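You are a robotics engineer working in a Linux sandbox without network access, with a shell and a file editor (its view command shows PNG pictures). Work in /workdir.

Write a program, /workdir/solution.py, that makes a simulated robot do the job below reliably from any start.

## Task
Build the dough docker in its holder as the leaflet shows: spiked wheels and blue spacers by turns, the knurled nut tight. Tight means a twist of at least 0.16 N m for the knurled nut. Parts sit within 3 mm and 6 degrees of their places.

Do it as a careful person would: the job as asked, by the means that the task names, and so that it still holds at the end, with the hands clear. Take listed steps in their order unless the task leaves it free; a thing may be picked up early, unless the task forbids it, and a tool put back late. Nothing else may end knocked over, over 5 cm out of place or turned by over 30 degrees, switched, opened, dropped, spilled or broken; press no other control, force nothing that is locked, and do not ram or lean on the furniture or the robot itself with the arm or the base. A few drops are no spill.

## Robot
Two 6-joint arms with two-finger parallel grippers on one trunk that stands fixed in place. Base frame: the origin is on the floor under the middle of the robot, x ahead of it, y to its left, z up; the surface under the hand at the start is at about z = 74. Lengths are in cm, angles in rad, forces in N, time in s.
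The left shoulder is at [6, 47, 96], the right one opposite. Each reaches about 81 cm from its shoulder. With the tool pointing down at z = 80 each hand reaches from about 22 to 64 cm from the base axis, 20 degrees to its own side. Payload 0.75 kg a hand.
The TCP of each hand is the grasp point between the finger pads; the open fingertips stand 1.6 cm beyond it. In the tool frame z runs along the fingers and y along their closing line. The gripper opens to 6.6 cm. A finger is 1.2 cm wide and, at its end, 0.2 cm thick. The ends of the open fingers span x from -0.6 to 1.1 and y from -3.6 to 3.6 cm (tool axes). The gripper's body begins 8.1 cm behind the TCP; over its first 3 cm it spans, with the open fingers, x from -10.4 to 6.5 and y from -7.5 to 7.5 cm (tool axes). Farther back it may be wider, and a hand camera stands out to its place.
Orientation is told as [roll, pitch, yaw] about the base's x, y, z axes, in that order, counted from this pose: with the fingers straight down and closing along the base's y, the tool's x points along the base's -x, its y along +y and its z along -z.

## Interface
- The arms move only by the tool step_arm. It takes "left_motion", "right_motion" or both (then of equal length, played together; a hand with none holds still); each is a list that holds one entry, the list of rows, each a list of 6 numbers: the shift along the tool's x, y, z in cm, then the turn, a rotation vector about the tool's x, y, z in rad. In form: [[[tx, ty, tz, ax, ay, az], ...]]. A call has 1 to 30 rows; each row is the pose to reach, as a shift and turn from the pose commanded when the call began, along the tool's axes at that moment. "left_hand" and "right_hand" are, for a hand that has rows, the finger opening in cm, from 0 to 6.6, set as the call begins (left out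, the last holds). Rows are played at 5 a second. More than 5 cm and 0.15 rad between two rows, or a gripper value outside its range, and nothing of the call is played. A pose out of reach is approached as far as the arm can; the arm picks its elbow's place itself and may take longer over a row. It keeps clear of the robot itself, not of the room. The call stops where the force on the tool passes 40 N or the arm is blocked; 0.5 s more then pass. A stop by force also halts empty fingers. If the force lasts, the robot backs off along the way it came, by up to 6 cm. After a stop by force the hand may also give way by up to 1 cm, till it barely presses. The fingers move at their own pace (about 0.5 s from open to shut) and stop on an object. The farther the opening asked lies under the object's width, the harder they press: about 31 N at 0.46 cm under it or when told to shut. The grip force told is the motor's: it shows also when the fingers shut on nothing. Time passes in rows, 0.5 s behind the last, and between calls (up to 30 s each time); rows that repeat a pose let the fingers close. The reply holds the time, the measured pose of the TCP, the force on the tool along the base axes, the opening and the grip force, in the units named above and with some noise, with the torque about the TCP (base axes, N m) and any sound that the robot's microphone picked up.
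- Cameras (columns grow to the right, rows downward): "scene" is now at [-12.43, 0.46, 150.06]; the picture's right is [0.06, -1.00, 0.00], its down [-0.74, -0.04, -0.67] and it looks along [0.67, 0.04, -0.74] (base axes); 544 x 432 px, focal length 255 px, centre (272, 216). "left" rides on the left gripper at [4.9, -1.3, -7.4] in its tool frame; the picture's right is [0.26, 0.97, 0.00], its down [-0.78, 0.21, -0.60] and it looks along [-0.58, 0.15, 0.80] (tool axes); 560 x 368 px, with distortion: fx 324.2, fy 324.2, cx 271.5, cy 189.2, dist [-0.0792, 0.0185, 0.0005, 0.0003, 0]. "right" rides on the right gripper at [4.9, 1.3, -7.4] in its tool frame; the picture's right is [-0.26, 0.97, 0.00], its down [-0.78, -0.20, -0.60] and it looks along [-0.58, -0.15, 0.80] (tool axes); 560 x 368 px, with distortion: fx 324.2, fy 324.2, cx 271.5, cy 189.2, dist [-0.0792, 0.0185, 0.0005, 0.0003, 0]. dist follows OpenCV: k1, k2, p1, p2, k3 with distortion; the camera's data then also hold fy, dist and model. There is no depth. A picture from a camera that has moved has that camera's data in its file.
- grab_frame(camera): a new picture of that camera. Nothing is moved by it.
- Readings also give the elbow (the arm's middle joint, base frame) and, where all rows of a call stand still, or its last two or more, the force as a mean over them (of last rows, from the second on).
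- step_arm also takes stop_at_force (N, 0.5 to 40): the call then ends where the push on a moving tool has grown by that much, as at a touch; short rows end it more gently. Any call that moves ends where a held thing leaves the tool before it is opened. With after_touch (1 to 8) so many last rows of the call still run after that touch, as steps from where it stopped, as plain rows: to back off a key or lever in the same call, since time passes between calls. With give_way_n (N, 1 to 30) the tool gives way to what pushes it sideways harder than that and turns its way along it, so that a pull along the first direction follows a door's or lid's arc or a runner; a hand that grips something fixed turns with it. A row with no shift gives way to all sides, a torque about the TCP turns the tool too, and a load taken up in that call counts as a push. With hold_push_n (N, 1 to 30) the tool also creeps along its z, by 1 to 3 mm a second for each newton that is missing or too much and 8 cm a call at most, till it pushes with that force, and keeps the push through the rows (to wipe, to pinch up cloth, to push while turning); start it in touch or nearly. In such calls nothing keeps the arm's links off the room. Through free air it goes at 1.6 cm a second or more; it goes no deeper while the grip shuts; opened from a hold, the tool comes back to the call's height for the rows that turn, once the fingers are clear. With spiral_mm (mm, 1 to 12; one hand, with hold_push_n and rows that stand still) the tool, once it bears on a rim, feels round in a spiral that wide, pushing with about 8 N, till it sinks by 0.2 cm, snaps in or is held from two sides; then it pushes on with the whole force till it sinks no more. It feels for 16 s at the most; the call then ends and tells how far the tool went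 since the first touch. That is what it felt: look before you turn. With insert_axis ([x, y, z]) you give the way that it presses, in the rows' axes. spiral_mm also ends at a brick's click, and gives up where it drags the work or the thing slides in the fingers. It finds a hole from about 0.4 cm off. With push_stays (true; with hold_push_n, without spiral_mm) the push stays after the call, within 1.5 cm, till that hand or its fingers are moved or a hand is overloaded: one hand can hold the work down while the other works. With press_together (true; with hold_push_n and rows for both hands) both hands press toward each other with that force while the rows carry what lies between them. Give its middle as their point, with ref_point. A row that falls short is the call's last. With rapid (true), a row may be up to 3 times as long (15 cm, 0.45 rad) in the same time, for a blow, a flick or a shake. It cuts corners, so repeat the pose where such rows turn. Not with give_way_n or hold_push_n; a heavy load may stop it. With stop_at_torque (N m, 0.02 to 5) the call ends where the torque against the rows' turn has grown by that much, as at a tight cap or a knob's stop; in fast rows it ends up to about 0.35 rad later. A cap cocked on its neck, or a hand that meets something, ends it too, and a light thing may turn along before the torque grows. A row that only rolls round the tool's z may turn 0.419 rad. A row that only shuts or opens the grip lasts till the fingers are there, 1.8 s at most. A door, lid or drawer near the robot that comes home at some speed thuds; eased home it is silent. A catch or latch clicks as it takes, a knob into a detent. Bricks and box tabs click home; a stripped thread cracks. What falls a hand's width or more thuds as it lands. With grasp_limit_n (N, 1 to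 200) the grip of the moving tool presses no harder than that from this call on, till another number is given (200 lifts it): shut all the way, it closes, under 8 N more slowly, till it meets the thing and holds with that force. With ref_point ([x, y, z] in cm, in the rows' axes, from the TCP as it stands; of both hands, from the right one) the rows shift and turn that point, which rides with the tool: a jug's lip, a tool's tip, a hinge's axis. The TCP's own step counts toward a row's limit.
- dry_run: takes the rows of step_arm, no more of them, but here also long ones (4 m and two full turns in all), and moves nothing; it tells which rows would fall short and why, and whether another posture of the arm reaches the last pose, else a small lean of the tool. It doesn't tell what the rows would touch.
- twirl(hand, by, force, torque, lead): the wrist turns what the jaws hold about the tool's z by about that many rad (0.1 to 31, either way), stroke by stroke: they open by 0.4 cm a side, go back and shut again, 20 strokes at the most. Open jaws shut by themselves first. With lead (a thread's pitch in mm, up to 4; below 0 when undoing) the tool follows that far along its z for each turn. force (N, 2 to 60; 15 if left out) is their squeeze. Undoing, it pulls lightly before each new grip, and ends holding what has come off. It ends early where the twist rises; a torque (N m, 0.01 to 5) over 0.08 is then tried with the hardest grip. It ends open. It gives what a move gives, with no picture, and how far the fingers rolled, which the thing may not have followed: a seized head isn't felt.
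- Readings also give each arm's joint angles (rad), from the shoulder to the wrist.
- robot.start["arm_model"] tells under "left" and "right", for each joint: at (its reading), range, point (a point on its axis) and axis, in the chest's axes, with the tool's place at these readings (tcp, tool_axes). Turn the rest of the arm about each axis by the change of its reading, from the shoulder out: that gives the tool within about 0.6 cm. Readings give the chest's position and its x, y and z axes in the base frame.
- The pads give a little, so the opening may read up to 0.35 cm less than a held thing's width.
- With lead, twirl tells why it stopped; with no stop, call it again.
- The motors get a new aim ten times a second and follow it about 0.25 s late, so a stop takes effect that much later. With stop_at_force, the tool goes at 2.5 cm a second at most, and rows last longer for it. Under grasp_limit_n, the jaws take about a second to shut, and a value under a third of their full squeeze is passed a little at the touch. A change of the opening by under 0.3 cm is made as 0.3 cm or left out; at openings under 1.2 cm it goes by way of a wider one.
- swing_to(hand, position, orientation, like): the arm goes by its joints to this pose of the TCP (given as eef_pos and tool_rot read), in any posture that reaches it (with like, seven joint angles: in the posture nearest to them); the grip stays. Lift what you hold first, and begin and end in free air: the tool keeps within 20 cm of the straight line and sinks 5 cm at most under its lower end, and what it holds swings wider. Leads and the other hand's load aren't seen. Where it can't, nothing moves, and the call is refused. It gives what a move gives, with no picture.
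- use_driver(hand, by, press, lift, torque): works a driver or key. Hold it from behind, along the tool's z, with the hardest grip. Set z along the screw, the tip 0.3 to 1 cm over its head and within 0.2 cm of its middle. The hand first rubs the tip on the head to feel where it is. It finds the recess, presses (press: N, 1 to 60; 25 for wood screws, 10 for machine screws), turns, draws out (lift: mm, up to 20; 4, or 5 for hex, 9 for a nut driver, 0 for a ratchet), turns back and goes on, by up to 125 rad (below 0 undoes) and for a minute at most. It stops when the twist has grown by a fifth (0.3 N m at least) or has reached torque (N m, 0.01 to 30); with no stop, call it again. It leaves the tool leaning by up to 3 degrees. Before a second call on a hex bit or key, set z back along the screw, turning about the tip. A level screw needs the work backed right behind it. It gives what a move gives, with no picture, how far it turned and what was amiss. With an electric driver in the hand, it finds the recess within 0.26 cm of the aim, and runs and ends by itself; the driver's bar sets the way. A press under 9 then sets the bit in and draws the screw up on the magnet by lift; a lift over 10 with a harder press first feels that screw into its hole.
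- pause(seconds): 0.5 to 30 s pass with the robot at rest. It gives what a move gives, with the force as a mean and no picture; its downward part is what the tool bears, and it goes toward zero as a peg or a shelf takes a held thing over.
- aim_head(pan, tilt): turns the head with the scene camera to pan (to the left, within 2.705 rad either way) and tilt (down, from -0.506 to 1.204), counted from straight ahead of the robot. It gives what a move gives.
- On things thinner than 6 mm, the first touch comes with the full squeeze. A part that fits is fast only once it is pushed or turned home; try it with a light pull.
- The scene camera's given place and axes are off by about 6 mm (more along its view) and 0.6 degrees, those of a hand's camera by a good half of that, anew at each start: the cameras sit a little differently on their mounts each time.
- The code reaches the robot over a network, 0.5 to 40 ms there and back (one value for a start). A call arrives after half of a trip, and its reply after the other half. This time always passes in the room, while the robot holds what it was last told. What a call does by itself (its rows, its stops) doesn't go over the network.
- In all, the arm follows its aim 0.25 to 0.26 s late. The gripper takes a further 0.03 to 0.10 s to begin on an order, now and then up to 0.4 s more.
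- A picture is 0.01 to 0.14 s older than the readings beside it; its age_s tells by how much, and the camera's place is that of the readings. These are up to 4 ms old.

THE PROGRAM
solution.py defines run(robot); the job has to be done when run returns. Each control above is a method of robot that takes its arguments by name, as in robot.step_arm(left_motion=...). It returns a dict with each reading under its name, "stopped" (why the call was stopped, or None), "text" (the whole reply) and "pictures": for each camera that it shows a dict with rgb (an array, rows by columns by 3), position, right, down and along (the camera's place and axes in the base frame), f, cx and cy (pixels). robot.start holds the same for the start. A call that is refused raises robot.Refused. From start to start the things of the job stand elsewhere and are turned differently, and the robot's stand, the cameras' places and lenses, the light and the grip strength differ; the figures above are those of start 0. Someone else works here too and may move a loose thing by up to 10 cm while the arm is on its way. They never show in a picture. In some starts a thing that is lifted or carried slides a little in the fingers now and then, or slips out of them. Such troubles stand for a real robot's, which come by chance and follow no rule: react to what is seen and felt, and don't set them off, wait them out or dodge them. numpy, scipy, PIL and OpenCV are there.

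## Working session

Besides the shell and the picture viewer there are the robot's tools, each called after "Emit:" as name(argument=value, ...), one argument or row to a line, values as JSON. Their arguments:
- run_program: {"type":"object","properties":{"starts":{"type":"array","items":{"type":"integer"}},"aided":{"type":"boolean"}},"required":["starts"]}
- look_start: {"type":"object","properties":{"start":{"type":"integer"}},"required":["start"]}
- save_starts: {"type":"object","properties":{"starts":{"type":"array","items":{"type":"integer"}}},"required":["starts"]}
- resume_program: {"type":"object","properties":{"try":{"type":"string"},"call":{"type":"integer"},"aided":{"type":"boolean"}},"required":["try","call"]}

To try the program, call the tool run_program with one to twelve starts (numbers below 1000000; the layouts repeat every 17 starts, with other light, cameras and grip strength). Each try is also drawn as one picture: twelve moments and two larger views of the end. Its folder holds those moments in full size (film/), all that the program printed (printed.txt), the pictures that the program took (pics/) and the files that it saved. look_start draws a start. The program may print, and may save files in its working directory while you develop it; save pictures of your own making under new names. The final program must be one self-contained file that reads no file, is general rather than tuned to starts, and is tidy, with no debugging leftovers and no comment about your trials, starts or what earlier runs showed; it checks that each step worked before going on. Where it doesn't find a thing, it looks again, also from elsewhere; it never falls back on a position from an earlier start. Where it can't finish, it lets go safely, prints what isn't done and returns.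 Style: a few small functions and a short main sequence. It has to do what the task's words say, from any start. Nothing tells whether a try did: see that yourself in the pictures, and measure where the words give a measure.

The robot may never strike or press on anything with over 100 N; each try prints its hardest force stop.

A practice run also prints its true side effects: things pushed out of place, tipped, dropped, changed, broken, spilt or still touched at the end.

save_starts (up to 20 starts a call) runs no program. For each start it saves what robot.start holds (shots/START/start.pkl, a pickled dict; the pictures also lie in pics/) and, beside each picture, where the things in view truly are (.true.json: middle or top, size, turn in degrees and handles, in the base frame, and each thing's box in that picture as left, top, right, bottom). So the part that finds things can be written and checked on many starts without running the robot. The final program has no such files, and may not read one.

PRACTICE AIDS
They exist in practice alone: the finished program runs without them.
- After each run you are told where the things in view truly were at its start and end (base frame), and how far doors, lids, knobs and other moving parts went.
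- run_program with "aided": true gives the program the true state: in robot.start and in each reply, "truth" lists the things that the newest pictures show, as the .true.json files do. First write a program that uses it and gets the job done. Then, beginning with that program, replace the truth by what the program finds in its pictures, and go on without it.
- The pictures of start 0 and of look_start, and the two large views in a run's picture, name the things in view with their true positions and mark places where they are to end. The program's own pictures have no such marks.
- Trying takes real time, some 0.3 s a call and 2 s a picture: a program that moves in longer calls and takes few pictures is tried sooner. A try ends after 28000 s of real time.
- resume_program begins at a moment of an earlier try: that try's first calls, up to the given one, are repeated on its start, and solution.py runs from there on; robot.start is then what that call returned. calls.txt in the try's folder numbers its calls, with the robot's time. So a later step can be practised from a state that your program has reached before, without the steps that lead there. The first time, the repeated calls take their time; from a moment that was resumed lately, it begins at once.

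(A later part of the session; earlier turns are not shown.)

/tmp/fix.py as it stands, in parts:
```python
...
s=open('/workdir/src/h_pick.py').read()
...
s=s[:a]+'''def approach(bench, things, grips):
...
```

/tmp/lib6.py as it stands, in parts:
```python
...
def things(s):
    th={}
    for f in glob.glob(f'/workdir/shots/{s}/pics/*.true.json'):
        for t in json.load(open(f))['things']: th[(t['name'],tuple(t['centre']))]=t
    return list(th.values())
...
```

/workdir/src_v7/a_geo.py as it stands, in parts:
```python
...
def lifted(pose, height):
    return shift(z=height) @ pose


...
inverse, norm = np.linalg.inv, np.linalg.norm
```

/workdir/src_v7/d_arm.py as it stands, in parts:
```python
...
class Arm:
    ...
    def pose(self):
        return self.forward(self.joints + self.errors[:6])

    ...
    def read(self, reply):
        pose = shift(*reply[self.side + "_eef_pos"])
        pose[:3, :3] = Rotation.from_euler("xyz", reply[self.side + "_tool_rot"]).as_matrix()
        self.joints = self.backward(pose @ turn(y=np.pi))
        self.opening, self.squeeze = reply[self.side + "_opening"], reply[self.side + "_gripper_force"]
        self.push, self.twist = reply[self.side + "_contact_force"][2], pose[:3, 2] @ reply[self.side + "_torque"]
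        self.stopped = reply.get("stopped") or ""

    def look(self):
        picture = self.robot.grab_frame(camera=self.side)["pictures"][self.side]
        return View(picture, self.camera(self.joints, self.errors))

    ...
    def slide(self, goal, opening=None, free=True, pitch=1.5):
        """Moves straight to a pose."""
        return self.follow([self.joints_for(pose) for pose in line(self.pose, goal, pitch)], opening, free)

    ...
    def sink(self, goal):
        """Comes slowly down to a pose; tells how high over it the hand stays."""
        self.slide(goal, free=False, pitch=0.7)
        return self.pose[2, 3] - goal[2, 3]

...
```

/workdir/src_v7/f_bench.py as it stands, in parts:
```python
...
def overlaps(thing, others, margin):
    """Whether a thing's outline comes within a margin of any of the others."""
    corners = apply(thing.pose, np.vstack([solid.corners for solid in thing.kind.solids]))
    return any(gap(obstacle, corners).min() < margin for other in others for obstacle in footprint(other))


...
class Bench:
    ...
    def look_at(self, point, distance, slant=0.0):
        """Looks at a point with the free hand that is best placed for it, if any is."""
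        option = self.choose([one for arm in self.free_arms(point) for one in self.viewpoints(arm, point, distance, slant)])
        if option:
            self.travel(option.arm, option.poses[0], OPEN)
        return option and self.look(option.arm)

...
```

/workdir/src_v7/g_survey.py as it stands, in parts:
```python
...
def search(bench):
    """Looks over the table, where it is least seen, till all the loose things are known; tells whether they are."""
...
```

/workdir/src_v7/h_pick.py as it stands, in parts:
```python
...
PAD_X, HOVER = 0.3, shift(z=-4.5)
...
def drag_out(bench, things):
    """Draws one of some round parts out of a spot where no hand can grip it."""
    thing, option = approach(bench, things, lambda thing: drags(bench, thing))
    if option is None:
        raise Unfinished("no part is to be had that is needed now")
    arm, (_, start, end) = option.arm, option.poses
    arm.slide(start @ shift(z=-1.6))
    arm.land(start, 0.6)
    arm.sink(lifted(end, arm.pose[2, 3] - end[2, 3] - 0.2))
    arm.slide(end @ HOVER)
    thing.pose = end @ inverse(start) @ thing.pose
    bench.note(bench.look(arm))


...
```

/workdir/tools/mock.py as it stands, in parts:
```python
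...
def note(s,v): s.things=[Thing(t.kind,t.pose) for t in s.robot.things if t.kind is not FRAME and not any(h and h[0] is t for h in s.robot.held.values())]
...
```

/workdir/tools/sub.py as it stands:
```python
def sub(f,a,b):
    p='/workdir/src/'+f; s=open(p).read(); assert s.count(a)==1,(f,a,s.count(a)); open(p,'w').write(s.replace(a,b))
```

```bash
cd /workdir; cat dev/harness.py dev/all.py dev/stress.py dev/drag.py tools/build.py tools/p.sh tools/mock.py
```

```text
# ================================================================ development harness
import pickle, io, base64, time, traceback, zlib, sys
np.set_printoptions(precision=2,suppress=True,linewidth=170)
LOG=[]; DEV=dict(n=0,truth=[],clock=0,bench=None)
class Proxy:
    def __init__(s,robot): s.robot=robot; s.start=robot.start; s.Refused=robot.Refused; DEV['truth']=robot.start.get('truth',[])
    def __getattr__(s,name):
        f=getattr(s.robot,name)
        def call(**k):
            r=f(**k); DEV['n']+=1; DEV['clock']=r.get('clock',DEV['clock']); DEV['reply']=r; DEV['truth']=r.get('truth',DEV['truth'])
            for p in r.get('pictures',{}).values(): p['n']=DEV['n']; p['cam']=k.get('camera')
            LOG.append(('call',DEV['n'],name,k,{a:b for a,b in r.items() if a!='pictures'}))
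            if r.get('stopped') or 'out of reach' in r['text'] or 'sound' in r['text'].lower(): say('  !!',name,r.get('stopped'),[l[:160] for l in r['text'].split('\n') if 'reach' in l or 'sound' in l.lower()])
            return r
        return call
import builtins
TRACE=open('trace.txt','w')
def say(*a):
    builtins.print(f"[{DEV['n']} {DEV['clock']:.0f}s]",*a,file=TRACE,flush=True)
def true(name,near=None):
    T=[t for t in DEV['truth'] if name in t['name']]
    if near is not None: T.sort(key=lambda t:norm(np.array(t['centre'][:2])-np.array(near)[:2]))
    return T
def brief(t): return t['name'].split()[-1],t['centre'],t['yaw'],t['tilt']
_fit=View.fit
def fit_logged(s,solids,guess,spread,*a,**k):
    f=_fit(s,solids,guess,spread,*a,**k)
    LOG.append(('fit',s.picture.get('n'),s.picture.get('cam'),s.pose.copy(),zlib.compress(s.hidden.tobytes()),[tuple(x) for x in solids],guess,f.pose,f.support,next(n for n in (sys._getframe(k).f_code.co_name for k in (1,2,3,4,5,6,7)) if n not in ('seek','<listcomp>','<genexpr>','best_of','fit_logged'))))
    return f
View.fit=fit_logged
_look=Arm.look
def look_logged(s):
    v=_look(s); LOG.append(('look',v.picture['n'],s.side,s.joints.copy(),s.opening,v.pose.copy(),s.pose,{k:x for k,x in v.picture.items() if k!='rgb'},DEV['truth'])); return v
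Arm.look=look_logged
def _shared(): return dict(HOLDER=HOLDER,WHEEL=WHEEL,SPACER=SPACER,NUT=NUT,F0=LYING_FRAMES[0],F1=LYING_FRAMES[1],FRAME=FRAME,S1=RESTS['spacer'][1],N1=RESTS['nut'][1],N2=RESTS['nut'][2])
def freeze(o):
    if isinstance(o,Proxy): return ('@','robot')
    for k,v in _shared().items():
        if o is v: return ('@',k)
    if isinstance(o,tuple) and hasattr(o,'_fields'): return ('@nt',type(o).__name__,[freeze(x) for x in o])
    if isinstance(o,Arm): return ('@',o.side)
    if isinstance(o,Thing): return ('@nt','Thing',[freeze(o.kind),o.pose])
    if isinstance(o,list): return [freeze(x) for x in o]
    return o
def thaw(o,env):
    if isinstance(o,tuple) and len(o) and isinstance(o[0],str) and o[0]=='@': return env[o[1]]
    if isinstance(o,tuple) and len(o) and isinstance(o[0],str) and o[0]=='@nt': return globals()[o[1]](*[thaw(x,env) for x in o[2]])
    if isinstance(o,list): return [thaw(x,env) for x in o]
    return o
def mark(b,label,**extra):
    fz=lambda d:{k:freeze(v) for k,v in d.items() if k!='reply'}
    open(f"cp_{DEV['n']}.bin",'wb').write(zlib.compress(pickle.dumps((DEV['n'],fz(b.__dict__),fz(b.left.__dict__),fz(b.right.__dict__),fz(extra)))))
    say('== mark',label)
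def restore(robot,blob):
    n,B,L,R,extra=pickle.loads(zlib.decompress(blob)); DEV['n']=n
    b=Bench.__new__(Bench); env=dict(_shared(),robot=robot,left=Arm.__new__(Arm),right=Arm.__new__(Arm))
    for o,d in ((b,B),(env['left'],L),(env['right'],R)): o.__dict__.update({k:thaw(v,env) for k,v in d.items()})
    b.left.errors=b.state[:12]; b.right.errors=b.state[12:24]
    if robot is not None and 'left_eef_pos' in robot.start:
        for a in b.arms: a.read(robot.start)
    DEV.update({k:thaw(v,env) for k,v in extra.items()})
    return b
import functools
def trace(name,after=None,before=None,cls=None):
    f=getattr(cls,name) if cls else globals()[name]
    @functools.wraps(f)
    def g(*a,**k):
        if before: say(name,*before(*a,**k))
        r=f(*a,**k)
        if after:
            try: say(' ',name,*after(r,*a,**k))
            except Exception as e: say(' ',name,'trace error',repr(e))
        return r
    setattr(cls,name,g) if cls else globals().__setitem__(name,g)
def tr(name,near=None):
    T=true(name,near)
    if near is not None and len(near)>2: T.sort(key=lambda t:norm(np.array(t['centre'])-near))
    return brief(T[0])[1:] if T else None
def force(arm): return DEV['reply'].get(arm.side+'_contact_force')
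def hp(b): return b.holder.pose[:2,3],round(np.degrees(heading(b.holder.pose)),1),'true',tr('holder')
def sup(k=1):
    best={}
    for e in LOG[::-1]:
        if e[0]=='look': break
        if e[0]=='fit': best[len(e[5])]=max(best.get(len(e[5]),0),round(float(e[8]),2))
    return best
def lean(p): return round(float(np.arccos(-p[2,2])*np.sign(p[2,0])),2)
def traces():
    trace('calibrate',lambda r,b,a,n:(a.side,*hp(b)))
    trace('locate_holder',lambda r,b:hp(b))
    trace('learn_from_holder',lambda r,b,a,v:(r,sup()),cls=Bench)
    trace('search',lambda r,b:(r,dict(Counter(t.kind.name for t in b.things))))
    trace('measure',lambda r,b,a,t:(a.side,'lean',lean(a.pose),r.kind.name,[k is r.kind for k in RESTS[r.kind.name]].index(True),sup(),r.pose[:3,3],'moved',round(norm(r.pose[:2,3]-t.pose[:2,3]),1),'true',tr(r.kind.name,r.pose[:2,3])))
    trace('shut_on',lambda r,a,w,**k:(w,a.opening,DEV['reply'][a.side+'_gripper_force']))
    trace('follow',lambda r,a,*x,**k:(r,a.pose[:3,3],force(a)),cls=Arm) if 0 else 0
    trace('land',lambda r,a,g,*f:((a.pose-g)[:3,3],force(a),[(round(e[4][a.side+'_eef_pos'][2]-DEV['reply'][a.side+'_eef_pos'][2],2),e[4][a.side+'_contact_force'][2]) for e in LOG[-5:-1] if e[0]=='call' and e[2]=='step_arm']),cls=Arm)
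    trace('put_down',lambda r,b,*a:(b.things[-1].pose[:2,3],))
    trace('plan_pull',lambda r,b,t:(r[0],[(x.kind.name,x.pose[:2,3]) for x in r[2]]))
    trace('pull',lambda r,b,w:hp(b),lambda b,w:(w,*hp(b)))
    trace('hand_over',lambda r,b,g:(lean(b.other(g).pose),apply(b.other(g).pose@b.other(g).held.pose,(9.1,0,-8)),tr('frame')))
    trace('find_tip',lambda r,v,g,h:(r[0],'off',r[0]-g,'score',round(float(r[1]),2)))
    trace('sight_frame',lambda r,b,w:(sup(),step_between(r[1]@shift(z=FOOT),w.pose@r[0]@shift(z=FOOT))*(1,1,1,57.3,57.3,57.3),'in hand',step_between(w.held.pose@PINCH,r[0]@PINCH)*(1,1,1,57.3,57.3,57.3),'seat',r[1][:3,3],tr('frame')))
    trace('is_seated',lambda r,b,a:(r,force(a)))
    trace('way_upright',lambda r,b,t,*w:(round(b.seat[:3,1]@(t-b.seat[:3,3]),2),round(norm(r),2)),cls=Bench)
    trace('settle',lambda r,a,g,*x:(r,(a.pose-g)[:3,3]),cls=Arm)
    trace('aim_at_tip',lambda r,b,a:(a.side,lean(a.pose),sup(),a.held.pose[:3,3],tr(a.held.kind.name,(a.pose@a.held.pose)[:3,3]),tr('frame')))
    trace('tops_stack',lambda r,b,k,h:(r,tr(k.name,apply(b.seat,(0,0,h-.6))),tr('frame')))
    trace('sight_nut',lambda r,b,a,g,h:(sup(),r,tr('nut'),tr('frame')))
    trace('twist_home',lambda r,a,run:(r,run,[e[4][a.side+'_torque'][2] for e in LOG[-26:] if e[0]=='call' and len(e[3].get(a.side+'_motion',[[]])[0])==2]))
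    _roll=Arm.roll
    def roll(a,x,*o,**k):
        r=_roll(a,x,*o,**k)
        if k: say('  stroke',r,round(a.twist,2),round(a.joints[5],2),a.pose[:3,3],force(a),a.opening)
        return r
    Arm.roll=roll
    def marked(name):
        f=globals()[name]
        def g(b,*a): r=f(b,*a); mark(b,name,step=1); return r
        globals()[name]=g
    marked('bring_holder'); marked('hand_over')
    _seat=seat_nut
    def seat(b): _seat(b); mark(b,'seat_nut',step=len(STEPS)-1)
    globals()['seat_nut']=seat
    _sink=Arm.sink
    def sink(a,g):
        r=_sink(a,g)
        if sys._getframe(1).f_code.co_name!='land': say('    sink',round(r,2),(a.pose-g)[:3,3],force(a),tr('frame') if a.held and a.held.kind is FRAME else '')
        return r
    Arm.sink=sink
    _pr=print
    def pr(*a,**k):
        if a and a[0]=='Setback:':
            e=a[1]; say('SETBACK',e,'@','>'.join(f.name for f in traceback.extract_tb(e.__traceback__) if f.name!='g')); DEV['setbacks']=DEV.get('setbacks',0)+1
            if DEV['setbacks']>=DEV.get('limit',12): raise KeyError('too many setbacks')
        else: _pr(*a,**k)
    globals()['print']=pr
def steps(b,first=None,last=99):
    for k,(name,step) in list(enumerate(STEPS))[DEV.get('step',0) if first is None else first:last+1]:
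        attempt(b,step); mark(b,name,step=k+1)
    clear_hands(b)
def run(robot):
    traces(); robot=Proxy(robot); t=time.time()
    try:
        b=restore(robot,base64.b64decode(CHECKPOINT)) if CHECKPOINT else Bench(robot)
        DEV['bench']=b; experiment(b)
    except Exception as e: traceback.print_exc(file=TRACE); builtins.print('ERROR',repr(e))
    say('end; real',round(time.time()-t),'cpu',round(time.process_time())); builtins.print('setbacks',DEV.get('setbacks',0))
    pickle.dump(LOG,open('log.pkl','wb'))
def experiment(b): steps(b)
def experiment(b):
    rng=np.random.default_rng(int(abs(b.left.joints.sum())*1e5)); DEV['limit']=16
    plan={int(k):int(rng.choice([0,1,1,1,2,2,3])) for k in rng.choice(np.arange(1,11),3,replace=False)}
    if rng.random()<.35: plan[10]=int(rng.choice([0,1,1,2,3]))
    if rng.random()<.3: plan[0]=int(rng.choice([0,1,1,3,4]))
    say('plan',plan); count={}
    _play=Arm.play
    def play(a,aims,opening=None,**o):
        k=len(b.built)
        if a.held and k in plan and a.held.kind is ORDER[k] and opening is None:
            count[k]=count.get(k,-1)+1
            if count[k]>=plan[k]:
                del plan[k]; cut=int(rng.integers(max(1,len(aims)//3),len(aims)+1)); name=a.held.kind.name
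                _play(a,aims[:cut]); p=a.pose[:3,3]; say('INJECT',name,k,p)
                try: return _play(a,[a.aim]*4,min(OPEN,a.opening+1.5))
                finally: b.robot.grab_frame(camera='scene'); say('  lies',tr(name,p[:2]),'holder',tr('holder'))
        return _play(a,aims,opening,**o)
    Arm.play=play
    steps(b)
def experiment(b):
    attempt(b,survey); mark(b,'survey',step=1)
    if not b.choose([o for o in holder_grips(b,np.array([-6.,0,0])) if o.cost<20],[b.holder]):
        bring_holder(b,b.left); return
    rng=np.random.default_rng(1); _drags=drags
    for kind in (WHEEL,SPACER,NUT,WHEEL,SPACER,NUT):
        lean_=rng.choice([0,.3,-.3,.6,-.6,-.75,-.9]); ang=rng.uniform(0,6.3)
        globals()['drags']=lambda b,t:[o._replace(cost=o.cost*.1+5*abs(lean(o.poses[1])-lean_)) for o in _drags(b,t)]
        things=b.lying(kind); t=things[rng.integers(len(things))]; before=tr(kind.name,t.pose[:2,3]); p=t.pose[:2,3].copy()
        try: drag_out(b,[t])
        except Unfinished as e: say('FAILED',e); continue
        a=min(b.arms,key=lambda a:a.opening); tip=apply(a.pose,(0.3,0,6))
        say('DRAG',kind.name,'lean',lean(a.pose),'from',before,'hand',tip[:2]-p,'to',tr(kind.name,tip[:2]),'known',min(b.lying(kind),key=lambda t:norm(t.pose[:2,3]-tip[:2])).pose[:2,3],len(b.things))
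import sys,glob,base64
src=''.join(open(f).read() for f in sorted(glob.glob('/workdir/src/[a-y]_*.py')))
if len(sys.argv)>1:
    cp=base64.b64encode(open(sys.argv[2],'rb').read()).decode() if len(sys.argv)>2 else ''
    src+=open('/workdir/dev/harness.py').read()+f'\nCHECKPOINT={cp!r}\n'+open(f'/workdir/dev/{sys.argv[1]}.py').read()
compile(src,'solution.py','exec'); open('/workdir/solution.py','w').write(src); print('built',len(src.split('\n')),'lines')
#!/bin/bash
# p.sh run [width] : the trace without tracebacks
f=/workdir/runs/$1/trace.txt; [ -f $f ] || f=/workdir/runs/$1/printed.txt
grep "^\[" $f | cut -c1-${2:-200}
import sys,traceback
exec(open('/workdir/tools/lib.py').read())
np.set_printoptions(precision=1,suppress=True)
LEAF={0:(76.3,11),1:(57.3,8),2:(54.7,4),3:(66.5,-7),4:(73.7,8),5:(54.2,-7),6:(72.2,-10),7:(61.7,0),8:(50,-1),9:(68.2,3),10:(58,-12),11:(66,5),12:(64.7,0),13:(51.5,11),14:(58.2,-5),15:(66.5,-12),16:(68,-10)}
EXTRA={2:[(SPACER,(28.5,18)),(SPACER,(26.4,10.2)),(SPACER,(24.6,-.4)),(SPACER,(23.5,4.6)),(NUT,(18.8,-4.6))],8:[(SPACER,p) for p in ((34.1,-14),(30.1,-8.5),(31.6,-1.2),(25.3,-10.6))]+[(NUT,(21.6,-30.7))],5:[(SPACER,(21.2,7.3))],6:[(SPACER,(47.8,-1.7))],13:[(NUT,(19.9,-21.2)),(SPACER,(20.5,8.6))],1:[(SPACER,(18.9,-2.4))]}
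class World:
    class Refused(Exception): pass
    def __init__(s,n,seed=0):
        s.start=start(n); s.rng=rng=np.random.default_rng(seed*100+n); s.things=[]; s.t=0; s.calls=0; s.pics=0; s.on=[]; s.turned=0; s.notes=[]
        s.leaf=Obstacle(shift(LEAF[n][0]+10,LEAF[n][1]),(10,21),0,100)
        for t in things(n):
            c=np.r_[t['centre'][:2],TABLE]; y=np.radians(t['yaw']); k=t['name'].split()[-1]
            if k=='holder': s.holder=Thing(HOLDER,upright(c,y))
            elif k=='frame': s.things.append(Thing(LYING_FRAMES[int(rng.integers(2)) if seed else 0],upright(c,y)))
            elif k!='leaflet': s.things.append(Thing(dict(wheel=WHEEL,spacer=SPACER,nut=NUT)[k],upright(c,y)))
        for k,p in EXTRA.get(n,[]):
            t=Thing(k,upright((*p,TABLE)))
            if not overlaps(t,s.things): s.things.append(t)
        def okay(t): 
            rest=[o for o in s.things+[s.holder] if o is not t]; P=apply(t.pose,np.vstack([q.corners for q in t.kind.solids]))
            return not overlaps(t,rest,1.5) and not any(overlaps(o,[t],1.5) for o in rest) and P[:,0].min()>18.5 and gap(s.leaf,P).min()>1 and abs(P[:,1]).max()<52
        for kind,cnt in ((SPACER,4),(NUT,1)):
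            while sum(t.kind is kind for t in s.things)<cnt:
                t=Thing(kind,upright((s.holder.pose[0,3]-rng.uniform(10,22),s.holder.pose[1,3]+rng.uniform(-18,12),TABLE)))
                if okay(t): s.things.append(t)
        if seed:
            for t in [s.holder]+list(rng.choice(s.things,2)):
                old=t.pose
                for _ in range(200):
                    t.pose=shift(*rng.uniform(-7,7,2))@old@turn(z=rng.normal(0,.15))
                    if okay(t): break
                else: t.pose=old
        s.state={k:v for k,v in s.start.items() if k!='pictures'}; s.cmd={}; s.at={}; s.held={'left':None,'right':None}
        s.arm={a:Arm(s,a,np.zeros(12)) for a in ('left','right')}
        for a in s.arm: s.cmd[a]=s.arm[a].aim; s.at[a]=s.cmd[a]; s.state[a+'_torque']=[0,0,0]; s.state[a+'_gripper_force']=0
    def reply(s,**k):
        for a,p in s.at.items():
            s.state[a+'_eef_pos']=p[:3,3]; s.state[a+'_tool_rot']=Rotation.from_matrix((p@turn(y=np.pi))[:3,:3]).as_euler('xyz')
        s.calls+=1; return dict(s.state,**dict(dict(stopped=None,text=''),**k))
    def aim_head(s,**k): return s.reply()
    def hand(s,a,o):
        p=s.at[a]; pad=apply(p,(.3,0,.8)); h=s.held[a]
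        s.state[a+'_gripper_force']=0
        if not any(abs(o-w+.75)<.01 for w in (1,2,2.6,2.7,3.6,5.6)):
            s.state[a+'_opening']=o; s.held[a]=None
            if h and h[0] is not s.holder and not s.held['left' if a=='right' else 'right']:
                t=h[0]; seat=s.holder.pose@SEAT
                if norm(t.pose[:2,3]-seat[:2,3])<.5:
                    if t not in s.on: s.on.append(t)
                    if t in s.things: s.things.remove(t)
                elif t.kind.radius: assert t.pose[2,3]<TABLE+.5,'dropped'; s.notes.append('moved '+t.kind.name)
                else:
                    s.notes.append('frame put down'); t.kind=max(LYING_FRAMES,key=lambda K:(t.pose@inverse(K.lying))[2,2]); t.pose=t.pose@inverse(t.kind.lying)
        elif not h:
            s.state[a+'_opening']=o
            for t in s.things+[s.holder]+[x for x in s.on if x.kind is NUT]:
                if t.kind is HOLDER: c=[(apply(t.pose@SOCKET,(0,0,1.8)),3.6)]
                elif t.kind.radius: c=[(apply(t.pose,(0,0,.7)),2*t.kind.radius)]
                else:
                    F=t.pose if t.kind is FRAME else t.pose@t.kind.lying; c=[(apply(F,(9.9,0,HANDLE_Z)),2.6),(apply(F,(0,0,-2.5)),1.)]
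                for q,w in c:
                    if norm(q-pad)<1.1:
                        if t.kind.name=="frame" and t.kind is not FRAME: t.pose=t.pose@t.kind.lying; t.kind=FRAME
                        s.held[a]=(t,inverse(p)@t.pose); s.state[a+'_opening']=w-.12; s.state[a+'_gripper_force']=30
    def step_arm(s,**k):
        a='left' if 'left_motion' in k else 'right'; rows=k[a+'_motion'][0]; base=s.cmd[a]; arm=s.arm[a]; assert 1<=len(rows)<=30
        if a+'_hand' in k: assert 0<=k[a+'_hand']<=6.6; s.hand(a,k[a+'_hand'])
        s.t+=len(rows)/5+.5; out={}
        if 'spiral_mm' in k:
            t=s.held[a][0]; rows=[step_between(base,lifted(base,(s.holder.pose@SEAT)[2,3]-.55-t.pose[2,3]))]; out=dict(stopped='measured one'); base=s.cmd[a]=s.at[a]
        for r in rows:
            p=base@moved(r); d=step_between(s.cmd[a],p); roll=norm(d[:5])<1e-6
            if norm(d[:3])>5 or norm(d[3:])>(.419 if roll else .15): raise s.Refused(f'row too long {d}')
            if not arm.reaches(p,-.02): s.notes.append('REACH '+caller()); s.cmd[a]=s.at[a]; return s.reply(text='out of reach')
            h=s.held[a]; s.cmd[a]=p; q=arm.backward(p); fr=arm.friction(q)*('spiral_mm' not in k); arm.joints=np.clip(arm.joints,q-fr,q+fr); p=s.at[a]=arm.forward(arm.joints); arm.opening=s.state[a+'_opening']
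            if h and h[0] is s.holder:
                way=(p@h[1]@SOCKET-s.holder.pose@SOCKET)[:3,3]*(1,1,0); way=way*max(0,1-2/(norm(way)+1e-9)); s.holder.pose=trail(s.holder.pose,way,20)[-1].pose
                s.pulled=getattr(s,'pulled',0)+norm(way)
                for t in s.things:
                    if overlaps(t,[s.holder],-.1): s.notes.append('PUSHED '+t.kind.name)
            elif h and h[0] in s.on:
                s.turned+=d[5]; s.state[a+'_torque']=[0,0,.3 if s.turned>38 else .05]
                if s.turned>38 and 'stop_at_torque' in k: s.cmd[a]=p; return s.reply(stopped='torque; measured one')
            elif h: h[0].pose=p@h[1]
            B=arm.balls(arm.joints); held=[x[0] for x in s.held.values() if x]; pad=apply(p,(0,0,1))
            O=[('leaf',s.leaf),('slab',ROBOT_BASE),('table',Obstacle(np.eye(4),(200,200),0,TABLE-.3))]+[('holder',o) for o in footprint(s.holder)[2*int(norm(pad-apply(s.holder.pose@SOCKET,(0,0,2)))<5):]]+[(t.kind.name,o) for t in s.things if t not in held and norm(t.pose[:3,3]-pad)>(3 if t.kind.radius else 10) for o in footprint(t)]
            if s.on: O+=[('axle',Obstacle(s.holder.pose@SOCKET,(0,0),.4,91.2))]*int(norm(pad-(s.holder.pose@SEAT)[:3,3])>6)
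            for name,o in O:
                b_=gap(o,B[:,:3])+(.25*(B[:,2]-TABLE) if name=='leaf' else 0); u=B[:,2]-o.top; g=(np.hypot(np.maximum(b_,0),np.maximum(u,0))+np.minimum(np.maximum(b_,u),0)-B[:,3]).min()
                if g<-.2: s.notes.append(f'HIT {name} {caller()}')
            oa=s.arm['left' if a=='right' else 'right']; C=oa.balls(oa.joints)
            if (norm(B[:,None,:3]-C[:,:3],axis=2)-C[:,3]-B[:,None,3]).min()<0: s.notes.append('HIT arm '+caller())
        return s.reply(**out)
def caller(): return '>'.join(f.name for f in traceback.extract_stack() if f.name not in ('<module>','caller','step_arm','play','follow','attempt','run','one','<listcomp>'))
class Oracle:
    def __init__(s,w,pose): s.w,s.pose=w,pose; w.pics+=1
    def hide(s,*a): pass
    def sees(s,p):
        q=apply(inverse(s.pose),p); return q[2]>0 and abs(q[0]/q[2])<.85 and abs(q[1]/q[2])<.57
    def seek(s,solids,guess,*a):
        c=[t for t in s.w.things+s.w.on+[s.w.holder] if t.kind.solids is solids]
        if not c: return Fit(guess,0.,None)
        t=min(c,key=lambda t:norm(t.pose[:3,3]-guess[:3,3]))
        p=t.pose
        if t.kind is FRAME and t in s.w.on: p=s.w.holder.pose@SEAT
        if t.kind is NUT and t in s.w.on: p=shift(*t.pose[:3,3])
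        return Fit(p,float(norm(p[:3,3]-guess[:3,3])<2 and s.sees(apply(p,(0,0,-12) if t.kind is FRAME else (-7.5,0,2) if t.kind is HOLDER else (0,0,0)))),None)
Arm.look=lambda s:Oracle(s.robot,s.camera(s.joints,s.errors))
Bench.learn_mount=lambda s,a:True
def head_view(b):
    for a in b.arms: b.park(a)
    return Oracle(b.robot,camera_pose(b.robot.start['pictures']['scene']))
def find_leaflet(b,v): b.room=np.clip(gap(b.robot.leaf,GRID),-50,50); b.bare[:]=(GRID[...,0]>20)&(abs(GRID[...,1])<56)
Bench.find_holder=lambda s,v,sp:Fit(s.robot.holder.pose,1.,None)
def lfh(s,a,v): s.holder=Thing(HOLDER,s.robot.holder.pose); return True
Bench.learn_from_holder=lfh
Bench.learn_from_head=lambda s,v,p:lfh(s,0,0)
def note(s,v): s.things=[Thing(t.kind,t.pose) for t in s.robot.things if t.kind is not FRAME and not any(h and h[0] is t for h in s.robot.held.values())]
def note2(s,v): note(s,v); s.seen|=norm(GRID-v.pose[:2,3],axis=2)<25
Bench.note=note2
def find_tip(views,guess,reach):
    w=views[0].w; tip=(w.holder.pose@SEAT if w.on else [t for t in w.things if t.kind is FRAME][0].pose)[:3,3]; return tip,float(all(v.sees(tip) for v in views))
Arm.land=lambda s,g,feel=0:s.sink(g)
def tops_stack(b,k,h):
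    v=b.look_at(apply(b.seat,(0,0,h)),15-h,.3); return v.sees(apply(b.seat,(0,0,h)))
def sight_frame(b,a):
    v=a.look(); w=b.robot; seat=w.holder.pose@SEAT
    if not v.sees(apply(seat,(0,0,-14.6))): raise Unfinished('socket not in view')
    return inverse(a.pose)@w.held[a.side][0].pose,seat
_U=Unfinished.__init__
def one(n,seed):
    w=World(n,seed); h0=w.holder.pose; t=time.time(); run(w)
    print(f'== {n}/{seed} on {len(w.on)} t {w.t:.0f} calls {w.calls} pics {w.pics} cpu {time.time()-t:.0f} pulled {getattr(w,"pulled",0):.0f} socket {(h0@SOCKET)[:2,3]}->{(w.holder.pose@SOCKET)[:2,3]} yaw {np.degrees(heading(h0)):.0f}->{np.degrees(heading(w.holder.pose)):.0f}',dict(Counter(w.notes)),flush=True)
if __name__=='__main__':
    for a in sys.argv[1:]:
        n,_,seed=a.partition('/'); one(int(n),int(seed or 0))
```

```bash
cd /workdir; python3 - <<'E'
exec(open('/workdir/tools/sub.py').read())
sub('src/h_pick.py','''    arm.sink(lifted(end, arm.pose[2, 3] - end[2, 3] - 0.2))
    arm.slide(end @ HOVER)
    thing.pose = end @ inverse(start) @ thing.pose
    bench.note(bench.look(arm))
''','''    arm.sink(lifted(end, arm.pose[2, 3] - end[2, 3] - 0.35))
    arm.slide(end @ HOVER)
    view = bench.look_at(thing.pose[:3, 3], 26)
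    bench.things.remove(thing)
    if view:
        bench.note(view)
    search(bench)
''')
sub('tools/mock.py','if not overlaps(t,s.things): s.things','if not overlaps(t,s.things,0.7): s.things')
E
cat tools/sub.py; (time python3 tools/mock.py 0 1 2 3 4 5 6 7 8 > /tmp/m1.txt 2>&1 &  python3 tools/mock.py 9 10 11 12 13 14 15 16 > /tmp/m2.txt 2>&1; wait); cat /tmp/m1.txt /tmp/m2.txt | cut -c1-260
```

```text
def sub(f,a,b):
    p='/workdir/src/'+f; s=open(p).read(); assert s.count(a)==1,(f,a,s.count(a)); open(p,'w').write(s.replace(a,b))
The dough docker is built and its nut is tight.
== 0/0 on 11 t 514 calls 292 pics 71 cpu 20 pulled 13 socket [61.7 11.6]->[49.7 15.6] yaw -112->-78 {}
Traceback (most recent call last):
  File "/workdir/tools/mock.py", line 136, in <module>
    n,_,seed=a.partition('/'); one(int(n),int(seed or 0))
                               ~~~^^^^^^^^^^^^^^^^^^^^^^^
  File "/workdir/tools/mock.py", line 132, in one
    w=World(n,seed); h0=w.holder.pose; t=time.time(); run(w)
  File "/workdir/tools/mock.py", line 18, in __init__
    if not overlaps(t,s.things): s.things.append(t)
           ~~~~~~~~^^^^^^^^^^^^
TypeError: overlaps() missing 1 required positional argument: 'margin'
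The dough docker is built and its nut is tight.
== 9/0 on 11 t 509 calls 283 pics 68 cpu 14 pulled 4 socket [43.9  3.5]->[41.9  7.5] yaw -2->-13 {}
The dough docker is built and its nut is tight.
== 10/0 on 11 t 644 calls 346 pics 77 cpu 33 pulled 23 socket [ 45.2 -16.8]->[32.1  1.2] yaw 71->7 {'moved spacer': 1, 'moved wheel': 2}
The dough docker is built and its nut is tight.
== 11/0 on 11 t 576 calls 307 pics 74 cpu 24 pulled 21 socket [54.1 -8. ]->[44.5 10.7] yaw 112->105 {}
The dough docker is built and its nut is tight.
== 12/0 on 11 t 566 calls 325 pics 74 cpu 44 pulled 12 socket [51.4  1. ]->[40.4  6. ] yaw -90->-63 {'moved spacer': 2, 'moved wheel': 1}
Traceback (most recent call last):
  File "/workdir/tools/mock.py", line 136, in <module>
    n,_,seed=a.partition('/'); one(int(n),int(seed or 0))
                               ~~~^^^^^^^^^^^^^^^^^^^^^^^
  File "/workdir/tools/mock.py", line 132, in one
    w=World(n,seed); h0=w.holder.pose; t=time.time(); run(w)
  File "/workdir/tools/mock.py", line 18, in __init__
    if not overlaps(t,s.things): s.things.append(t)
           ~~~~~~~~^^^^^^^^^^^^
TypeError: overlaps() missing 1 required positional argument: 'margin'Traceback (most recent call last):
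  File "<stdin>", line 2, in <module>
  File "<string>", line 2, in sub
FileNotFoundError: [Errno 2] No such file or directory: '/workdir/src/src/h_pick.py'

real	0m20.663s
user	0m20.386s
sys	0m0.079s
```

```bash
cd /workdir; python3 - <<'E'
exec(open('/workdir/tools/sub.py').read())
sub('h_pick.py','''    arm.sink(lifted(end, arm.pose[2, 3] - end[2, 3] - 0.2))
    arm.slide(end @ HOVER)
    thing.pose = end @ inverse(start) @ thing.pose
    bench.note(bench.look(arm))
''','''    arm.sink(lifted(end, arm.pose[2, 3] - end[2, 3] - 0.35))
    arm.slide(end @ HOVER)
    view = bench.look_at(thing.pose[:3, 3], 26)
    bench.things.remove(thing)
    if view:
        bench.note(view)
    search(bench)
''')
sub('../tools/mock.py','if not overlaps(t,s.things): s.things','if not overlaps(t,s.things,0.7): s.things')
E
(python3 tools/mock.py 1 2 3 4 5 6 7 8 0/1 1/1 2/1 3/1 > /tmp/m1.txt 2>&1 &  python3 tools/mock.py 13 14 15 16 4/1 5/1 6/1 7/1 8/1 9/1 10/1 > /tmp/m2.txt 2>&1; wait); cat /tmp/m1.txt /tmp/m2.txt | grep -v "is built" | cut -c1-260
```

```text
== 1/0 on 11 t 572 calls 308 pics 72 cpu 26 pulled 16 socket [ 40.2 -12. ]->[36.2  3. ] yaw 100->94 {'moved wheel': 1}
== 2/0 on 11 t 455 calls 267 pics 65 cpu 7 pulled 0 socket [38.   8.5]->[38.   8.5] yaw -90->-90 {}
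== 3/0 on 11 t 569 calls 325 pics 74 cpu 40 pulled 14 socket [51.8 -2.6]->[40.8  6.4] yaw -76->-57 {'moved spacer': 2, 'moved wheel': 1}
== 4/0 on 11 t 552 calls 305 pics 72 cpu 28 pulled 13 socket [58.4  9.4]->[45.4 11.4] yaw -104->-67 {'moved spacer': 1}
== 5/0 on 11 t 540 calls 292 pics 69 cpu 20 pulled 8 socket [46.7  1. ]->[44.7  9. ] yaw -94->-88 {'moved wheel': 1}
== 6/0 on 11 t 623 calls 341 pics 77 cpu 41 pulled 19 socket [60.8  1.5]->[42.1  6.8] yaw -100->-54 {'moved spacer': 3}
== 7/0 on 11 t 477 calls 268 pics 65 cpu 6 pulled 0 socket [44.8  6.6]->[44.8  6.6] yaw -94->-94 {}
== 8/0 on 11 t 553 calls 304 pics 70 cpu 28 pulled 8 socket [42.8 -2.8]->[36.8  3.2] yaw -93->-78 {'moved spacer': 2}
== 0/1 on 11 t 510 calls 291 pics 71 cpu 21 pulled 11 socket [62.3 15.9]->[51.2 17.8] yaw -106->-74 {}
Setback: no part is to be had that is needed now
Setback: no part is to be had that is needed now
Setback: no part is to be had that is needed now
Setback: no part is to be had that is needed now
Setback: no part is to be had that is needed now
Setback: no part is to be had that is needed now
Setback: no part is to be had that is needed now
Not done: put on spacer 4; put on wheel 5; put on the nut and tighten it
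== 1/1 on 8 t 423 calls 230 pics 63 cpu 39 pulled 12 socket [42.6 -9.5]->[31.6 -4.5] yaw 86->52 {'moved spacer': 1, 'moved wheel': 1}
== 2/1 on 11 t 465 calls 266 pics 65 cpu 7 pulled 0 socket [35.8  8.7]->[35.8  8.7] yaw -74->-74 {}
== 3/1 on 11 t 621 calls 339 pics 77 cpu 39 pulled 21 socket [57.6 -8. ]->[42.6  7. ] yaw -82->-57 {'moved wheel': 2, 'moved spacer': 1}
== 13/0 on 11 t 538 calls 303 pics 70 cpu 28 pulled 7 socket [38.4 -7.4]->[34.4 -1.4] yaw 91->78 {'moved wheel': 2}
== 14/0 on 11 t 626 calls 333 pics 76 cpu 31 pulled 19 socket [ 45.3 -16.7]->[33.7 -2.1] yaw 105->76 {'moved wheel': 2}
== 15/0 on 11 t 628 calls 341 pics 75 cpu 37 pulled 17 socket [53.4 -4.6]->[40.4  6.4] yaw -150->-104 {'moved nut': 1, 'moved spacer': 2, 'moved wheel': 1}
== 16/0 on 11 t 577 calls 317 pics 73 cpu 34 pulled 11 socket [48.4 -2.9]->[40.4  5.1] yaw -77->-64 {'moved spacer': 1, 'moved wheel': 1}
== 4/1 on 11 t 552 calls 313 pics 73 cpu 28 pulled 14 socket [62.3 12.6]->[54.3 23.6] yaw -106->-82 {'moved wheel': 1, 'moved spacer': 1}
== 5/1 on 11 t 557 calls 305 pics 72 cpu 28 pulled 13 socket [47.5 -2.7]->[43.5  9.3] yaw -91->-82 {'moved wheel': 1}
== 6/1 on 11 t 630 calls 348 pics 78 cpu 48 pulled 19 socket [59.6  1.7]->[41.6  7.7] yaw -101->-57 {'moved spacer': 3, 'moved wheel': 1}
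== 7/1 on 11 t 537 calls 286 pics 68 cpu 14 pulled 6 socket [41.6  1. ]->[41.6  7. ] yaw -89->-89 {}
== 8/1 on 11 t 525 calls 294 pics 69 cpu 20 pulled 9 socket [42.4 -4.1]->[38.4  3.9] yaw -84->-77 {'moved wheel': 1}
== 9/1 on 11 t 528 calls 292 pics 69 cpu 23 pulled 7 socket [44.   2.2]->[39.9  8.2] yaw -4->-18 {'moved wheel': 1}
== 10/1 on 11 t 641 calls 343 pics 77 cpu 32 pulled 24 socket [ 44.2 -16.4]->[31.2  2.6] yaw 70->3 {'moved spacer': 2, 'moved wheel': 1}
```

```bash
cd /workdir; (python3 tools/mock.py 1/2 1/3 1/4 1/5 2/2 2/3 2/4 2/5 8/2 8/3 10/2 10/3 14/1 14/2 > /tmp/m1.txt 2>&1 &  python3 tools/mock.py 13/1 13/2 13/3 13/4 5/2 5/3 5/4 11/1 12/1 15/1 16/1 16/2 9/2 7/2 > /tmp/m2.txt 2>&1; wait); cat /tmp/m1.txt /tmp/m2.txt | grep -v "is built" | uniq | cut -c1-260
```

```text
== 1/2 on 11 t 585 calls 319 pics 73 cpu 25 pulled 16 socket [ 42.5 -11.8]->[37.5  3.2] yaw 98->83 {'moved wheel': 2}
== 1/3 on 11 t 574 calls 317 pics 73 cpu 27 pulled 14 socket [46.2 -8.6]->[38.2  3.4] yaw 104->85 {'moved wheel': 2}
== 1/4 on 11 t 639 calls 342 pics 75 cpu 29 pulled 18 socket [ 42.5 -15. ]->[34.5  1. ] yaw 114->110 {'moved wheel': 3, 'moved spacer': 1}
== 1/5 on 11 t 604 calls 321 pics 75 cpu 25 pulled 22 socket [ 45.8 -16.6]->[35.8  1.7] yaw 108->96 {'moved wheel': 1}
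Setback: no free way for the left arm
== 2/2 on 11 t 481 calls 270 pics 67 cpu 7 pulled 0 socket [36.4  9.4]->[36.4  9.4] yaw -85->-85 {}
== 2/3 on 11 t 475 calls 267 pics 65 cpu 8 pulled 0 socket [35.6 10.4]->[35.6 10.4] yaw -76->-76 {}
== 2/4 on 11 t 474 calls 268 pics 65 cpu 8 pulled 0 socket [36.8  5.5]->[36.8  5.5] yaw -109->-109 {}
== 2/5 on 11 t 476 calls 268 pics 65 cpu 6 pulled 0 socket [36.1  9.7]->[36.1  9.7] yaw -94->-94 {}
== 8/2 on 11 t 556 calls 307 pics 70 cpu 30 pulled 7 socket [41.8 -1.9]->[35.8  2.1] yaw -85->-71 {'moved spacer': 2}
== 8/3 on 11 t 537 calls 296 pics 69 cpu 23 pulled 4 socket [41.8  0.8]->[39.7  4.9] yaw -89->-84 {'moved wheel': 1}
== 10/2 on 11 t 655 calls 355 pics 80 cpu 33 pulled 29 socket [ 48.5 -18.6]->[32.4  5.4] yaw 92->16 {'moved spacer': 1, 'moved wheel': 2}
== 10/3 on 11 t 659 calls 355 pics 78 cpu 39 pulled 24 socket [ 44.8 -14.4]->[30.8  4.6] yaw 75->9 {'moved spacer': 2, 'moved wheel': 2}
== 14/1 on 11 t 661 calls 360 pics 79 cpu 24 pulled 22 socket [ 45.3 -21.6]->[32.9 -3.6] yaw 98->55 {'moved spacer': 3, 'moved wheel': 2}
== 14/2 on 11 t 618 calls 339 pics 77 cpu 25 pulled 23 socket [ 50.7 -14.5]->[37.7  3.5] yaw 101->62 {'moved wheel': 3}
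== 13/1 on 11 t 550 calls 305 pics 72 cpu 20 pulled 14 socket [46.  -7.4]->[33.  -3.4] yaw 95->57 {'moved wheel': 1}
== 13/2 on 11 t 585 calls 316 pics 73 cpu 33 pulled 12 socket [37.2 -8.8]->[37.2  3.2] yaw 92->93 {'moved wheel': 2}
== 13/3 on 11 t 530 calls 295 pics 69 cpu 19 pulled 6 socket [35.8 -7.8]->[31.8 -3.8] yaw 77->62 {'moved wheel': 1}
== 13/4 on 11 t 567 calls 316 pics 73 cpu 24 pulled 15 socket [ 43.5 -12.3]->[31.5 -3.3] yaw 99->62 {'moved wheel': 2}
== 5/2 on 11 t 575 calls 315 pics 73 cpu 33 pulled 10 socket [46.6 -2.4]->[41.6  6.6] yaw -89->-78 {'moved wheel': 1, 'moved spacer': 1}
== 5/3 on 11 t 534 calls 292 pics 69 cpu 20 pulled 8 socket [45.3  1.7]->[45.3  9.7] yaw -89->-89 {'moved wheel': 1}
== 5/4 on 11 t 550 calls 302 pics 70 cpu 28 pulled 9 socket [47.9  0.5]->[43.9  8.5] yaw -93->-82 {'moved nut': 1, 'moved wheel': 1}
== 11/1 on 11 t 561 calls 314 pics 75 cpu 19 pulled 27 socket [ 57.6 -13.7]->[45.5 10.3] yaw 116->113 {'moved wheel': 1}
== 12/1 on 11 t 555 calls 306 pics 72 cpu 28 pulled 9 socket [51.2  5.6]->[42.2  6.6] yaw -88->-64 {'moved wheel': 1}
== 15/1 on 11 t 600 calls 328 pics 74 cpu 28 pulled 20 socket [55.8 -6.3]->[39.8  5.7] yaw -146->-92 {'moved spacer': 1, 'moved wheel': 1, 'moved nut': 1}
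== 16/1 on 11 t 541 calls 303 pics 70 cpu 24 pulled 10 socket [48.  -1.7]->[42.   6.3] yaw -73->-65 {'moved wheel': 2}
== 16/2 on 11 t 586 calls 326 pics 74 cpu 39 pulled 13 socket [49.4 -3.3]->[42.4  6.7] yaw -79->-69 {'moved spacer': 1, 'moved wheel': 2}
== 9/2 on 11 t 522 calls 287 pics 68 cpu 14 pulled 4 socket [43.4  4.9]->[39.4  4.9] yaw 2->2 {}
== 7/2 on 11 t 489 calls 270 pics 65 cpu 6 pulled 0 socket [43.7  6.4]->[43.7  6.4] yaw -90->-90 {}
```

```bash
cd /workdir; python3 tools/build.py all
```

```text
built 1914 lines
```

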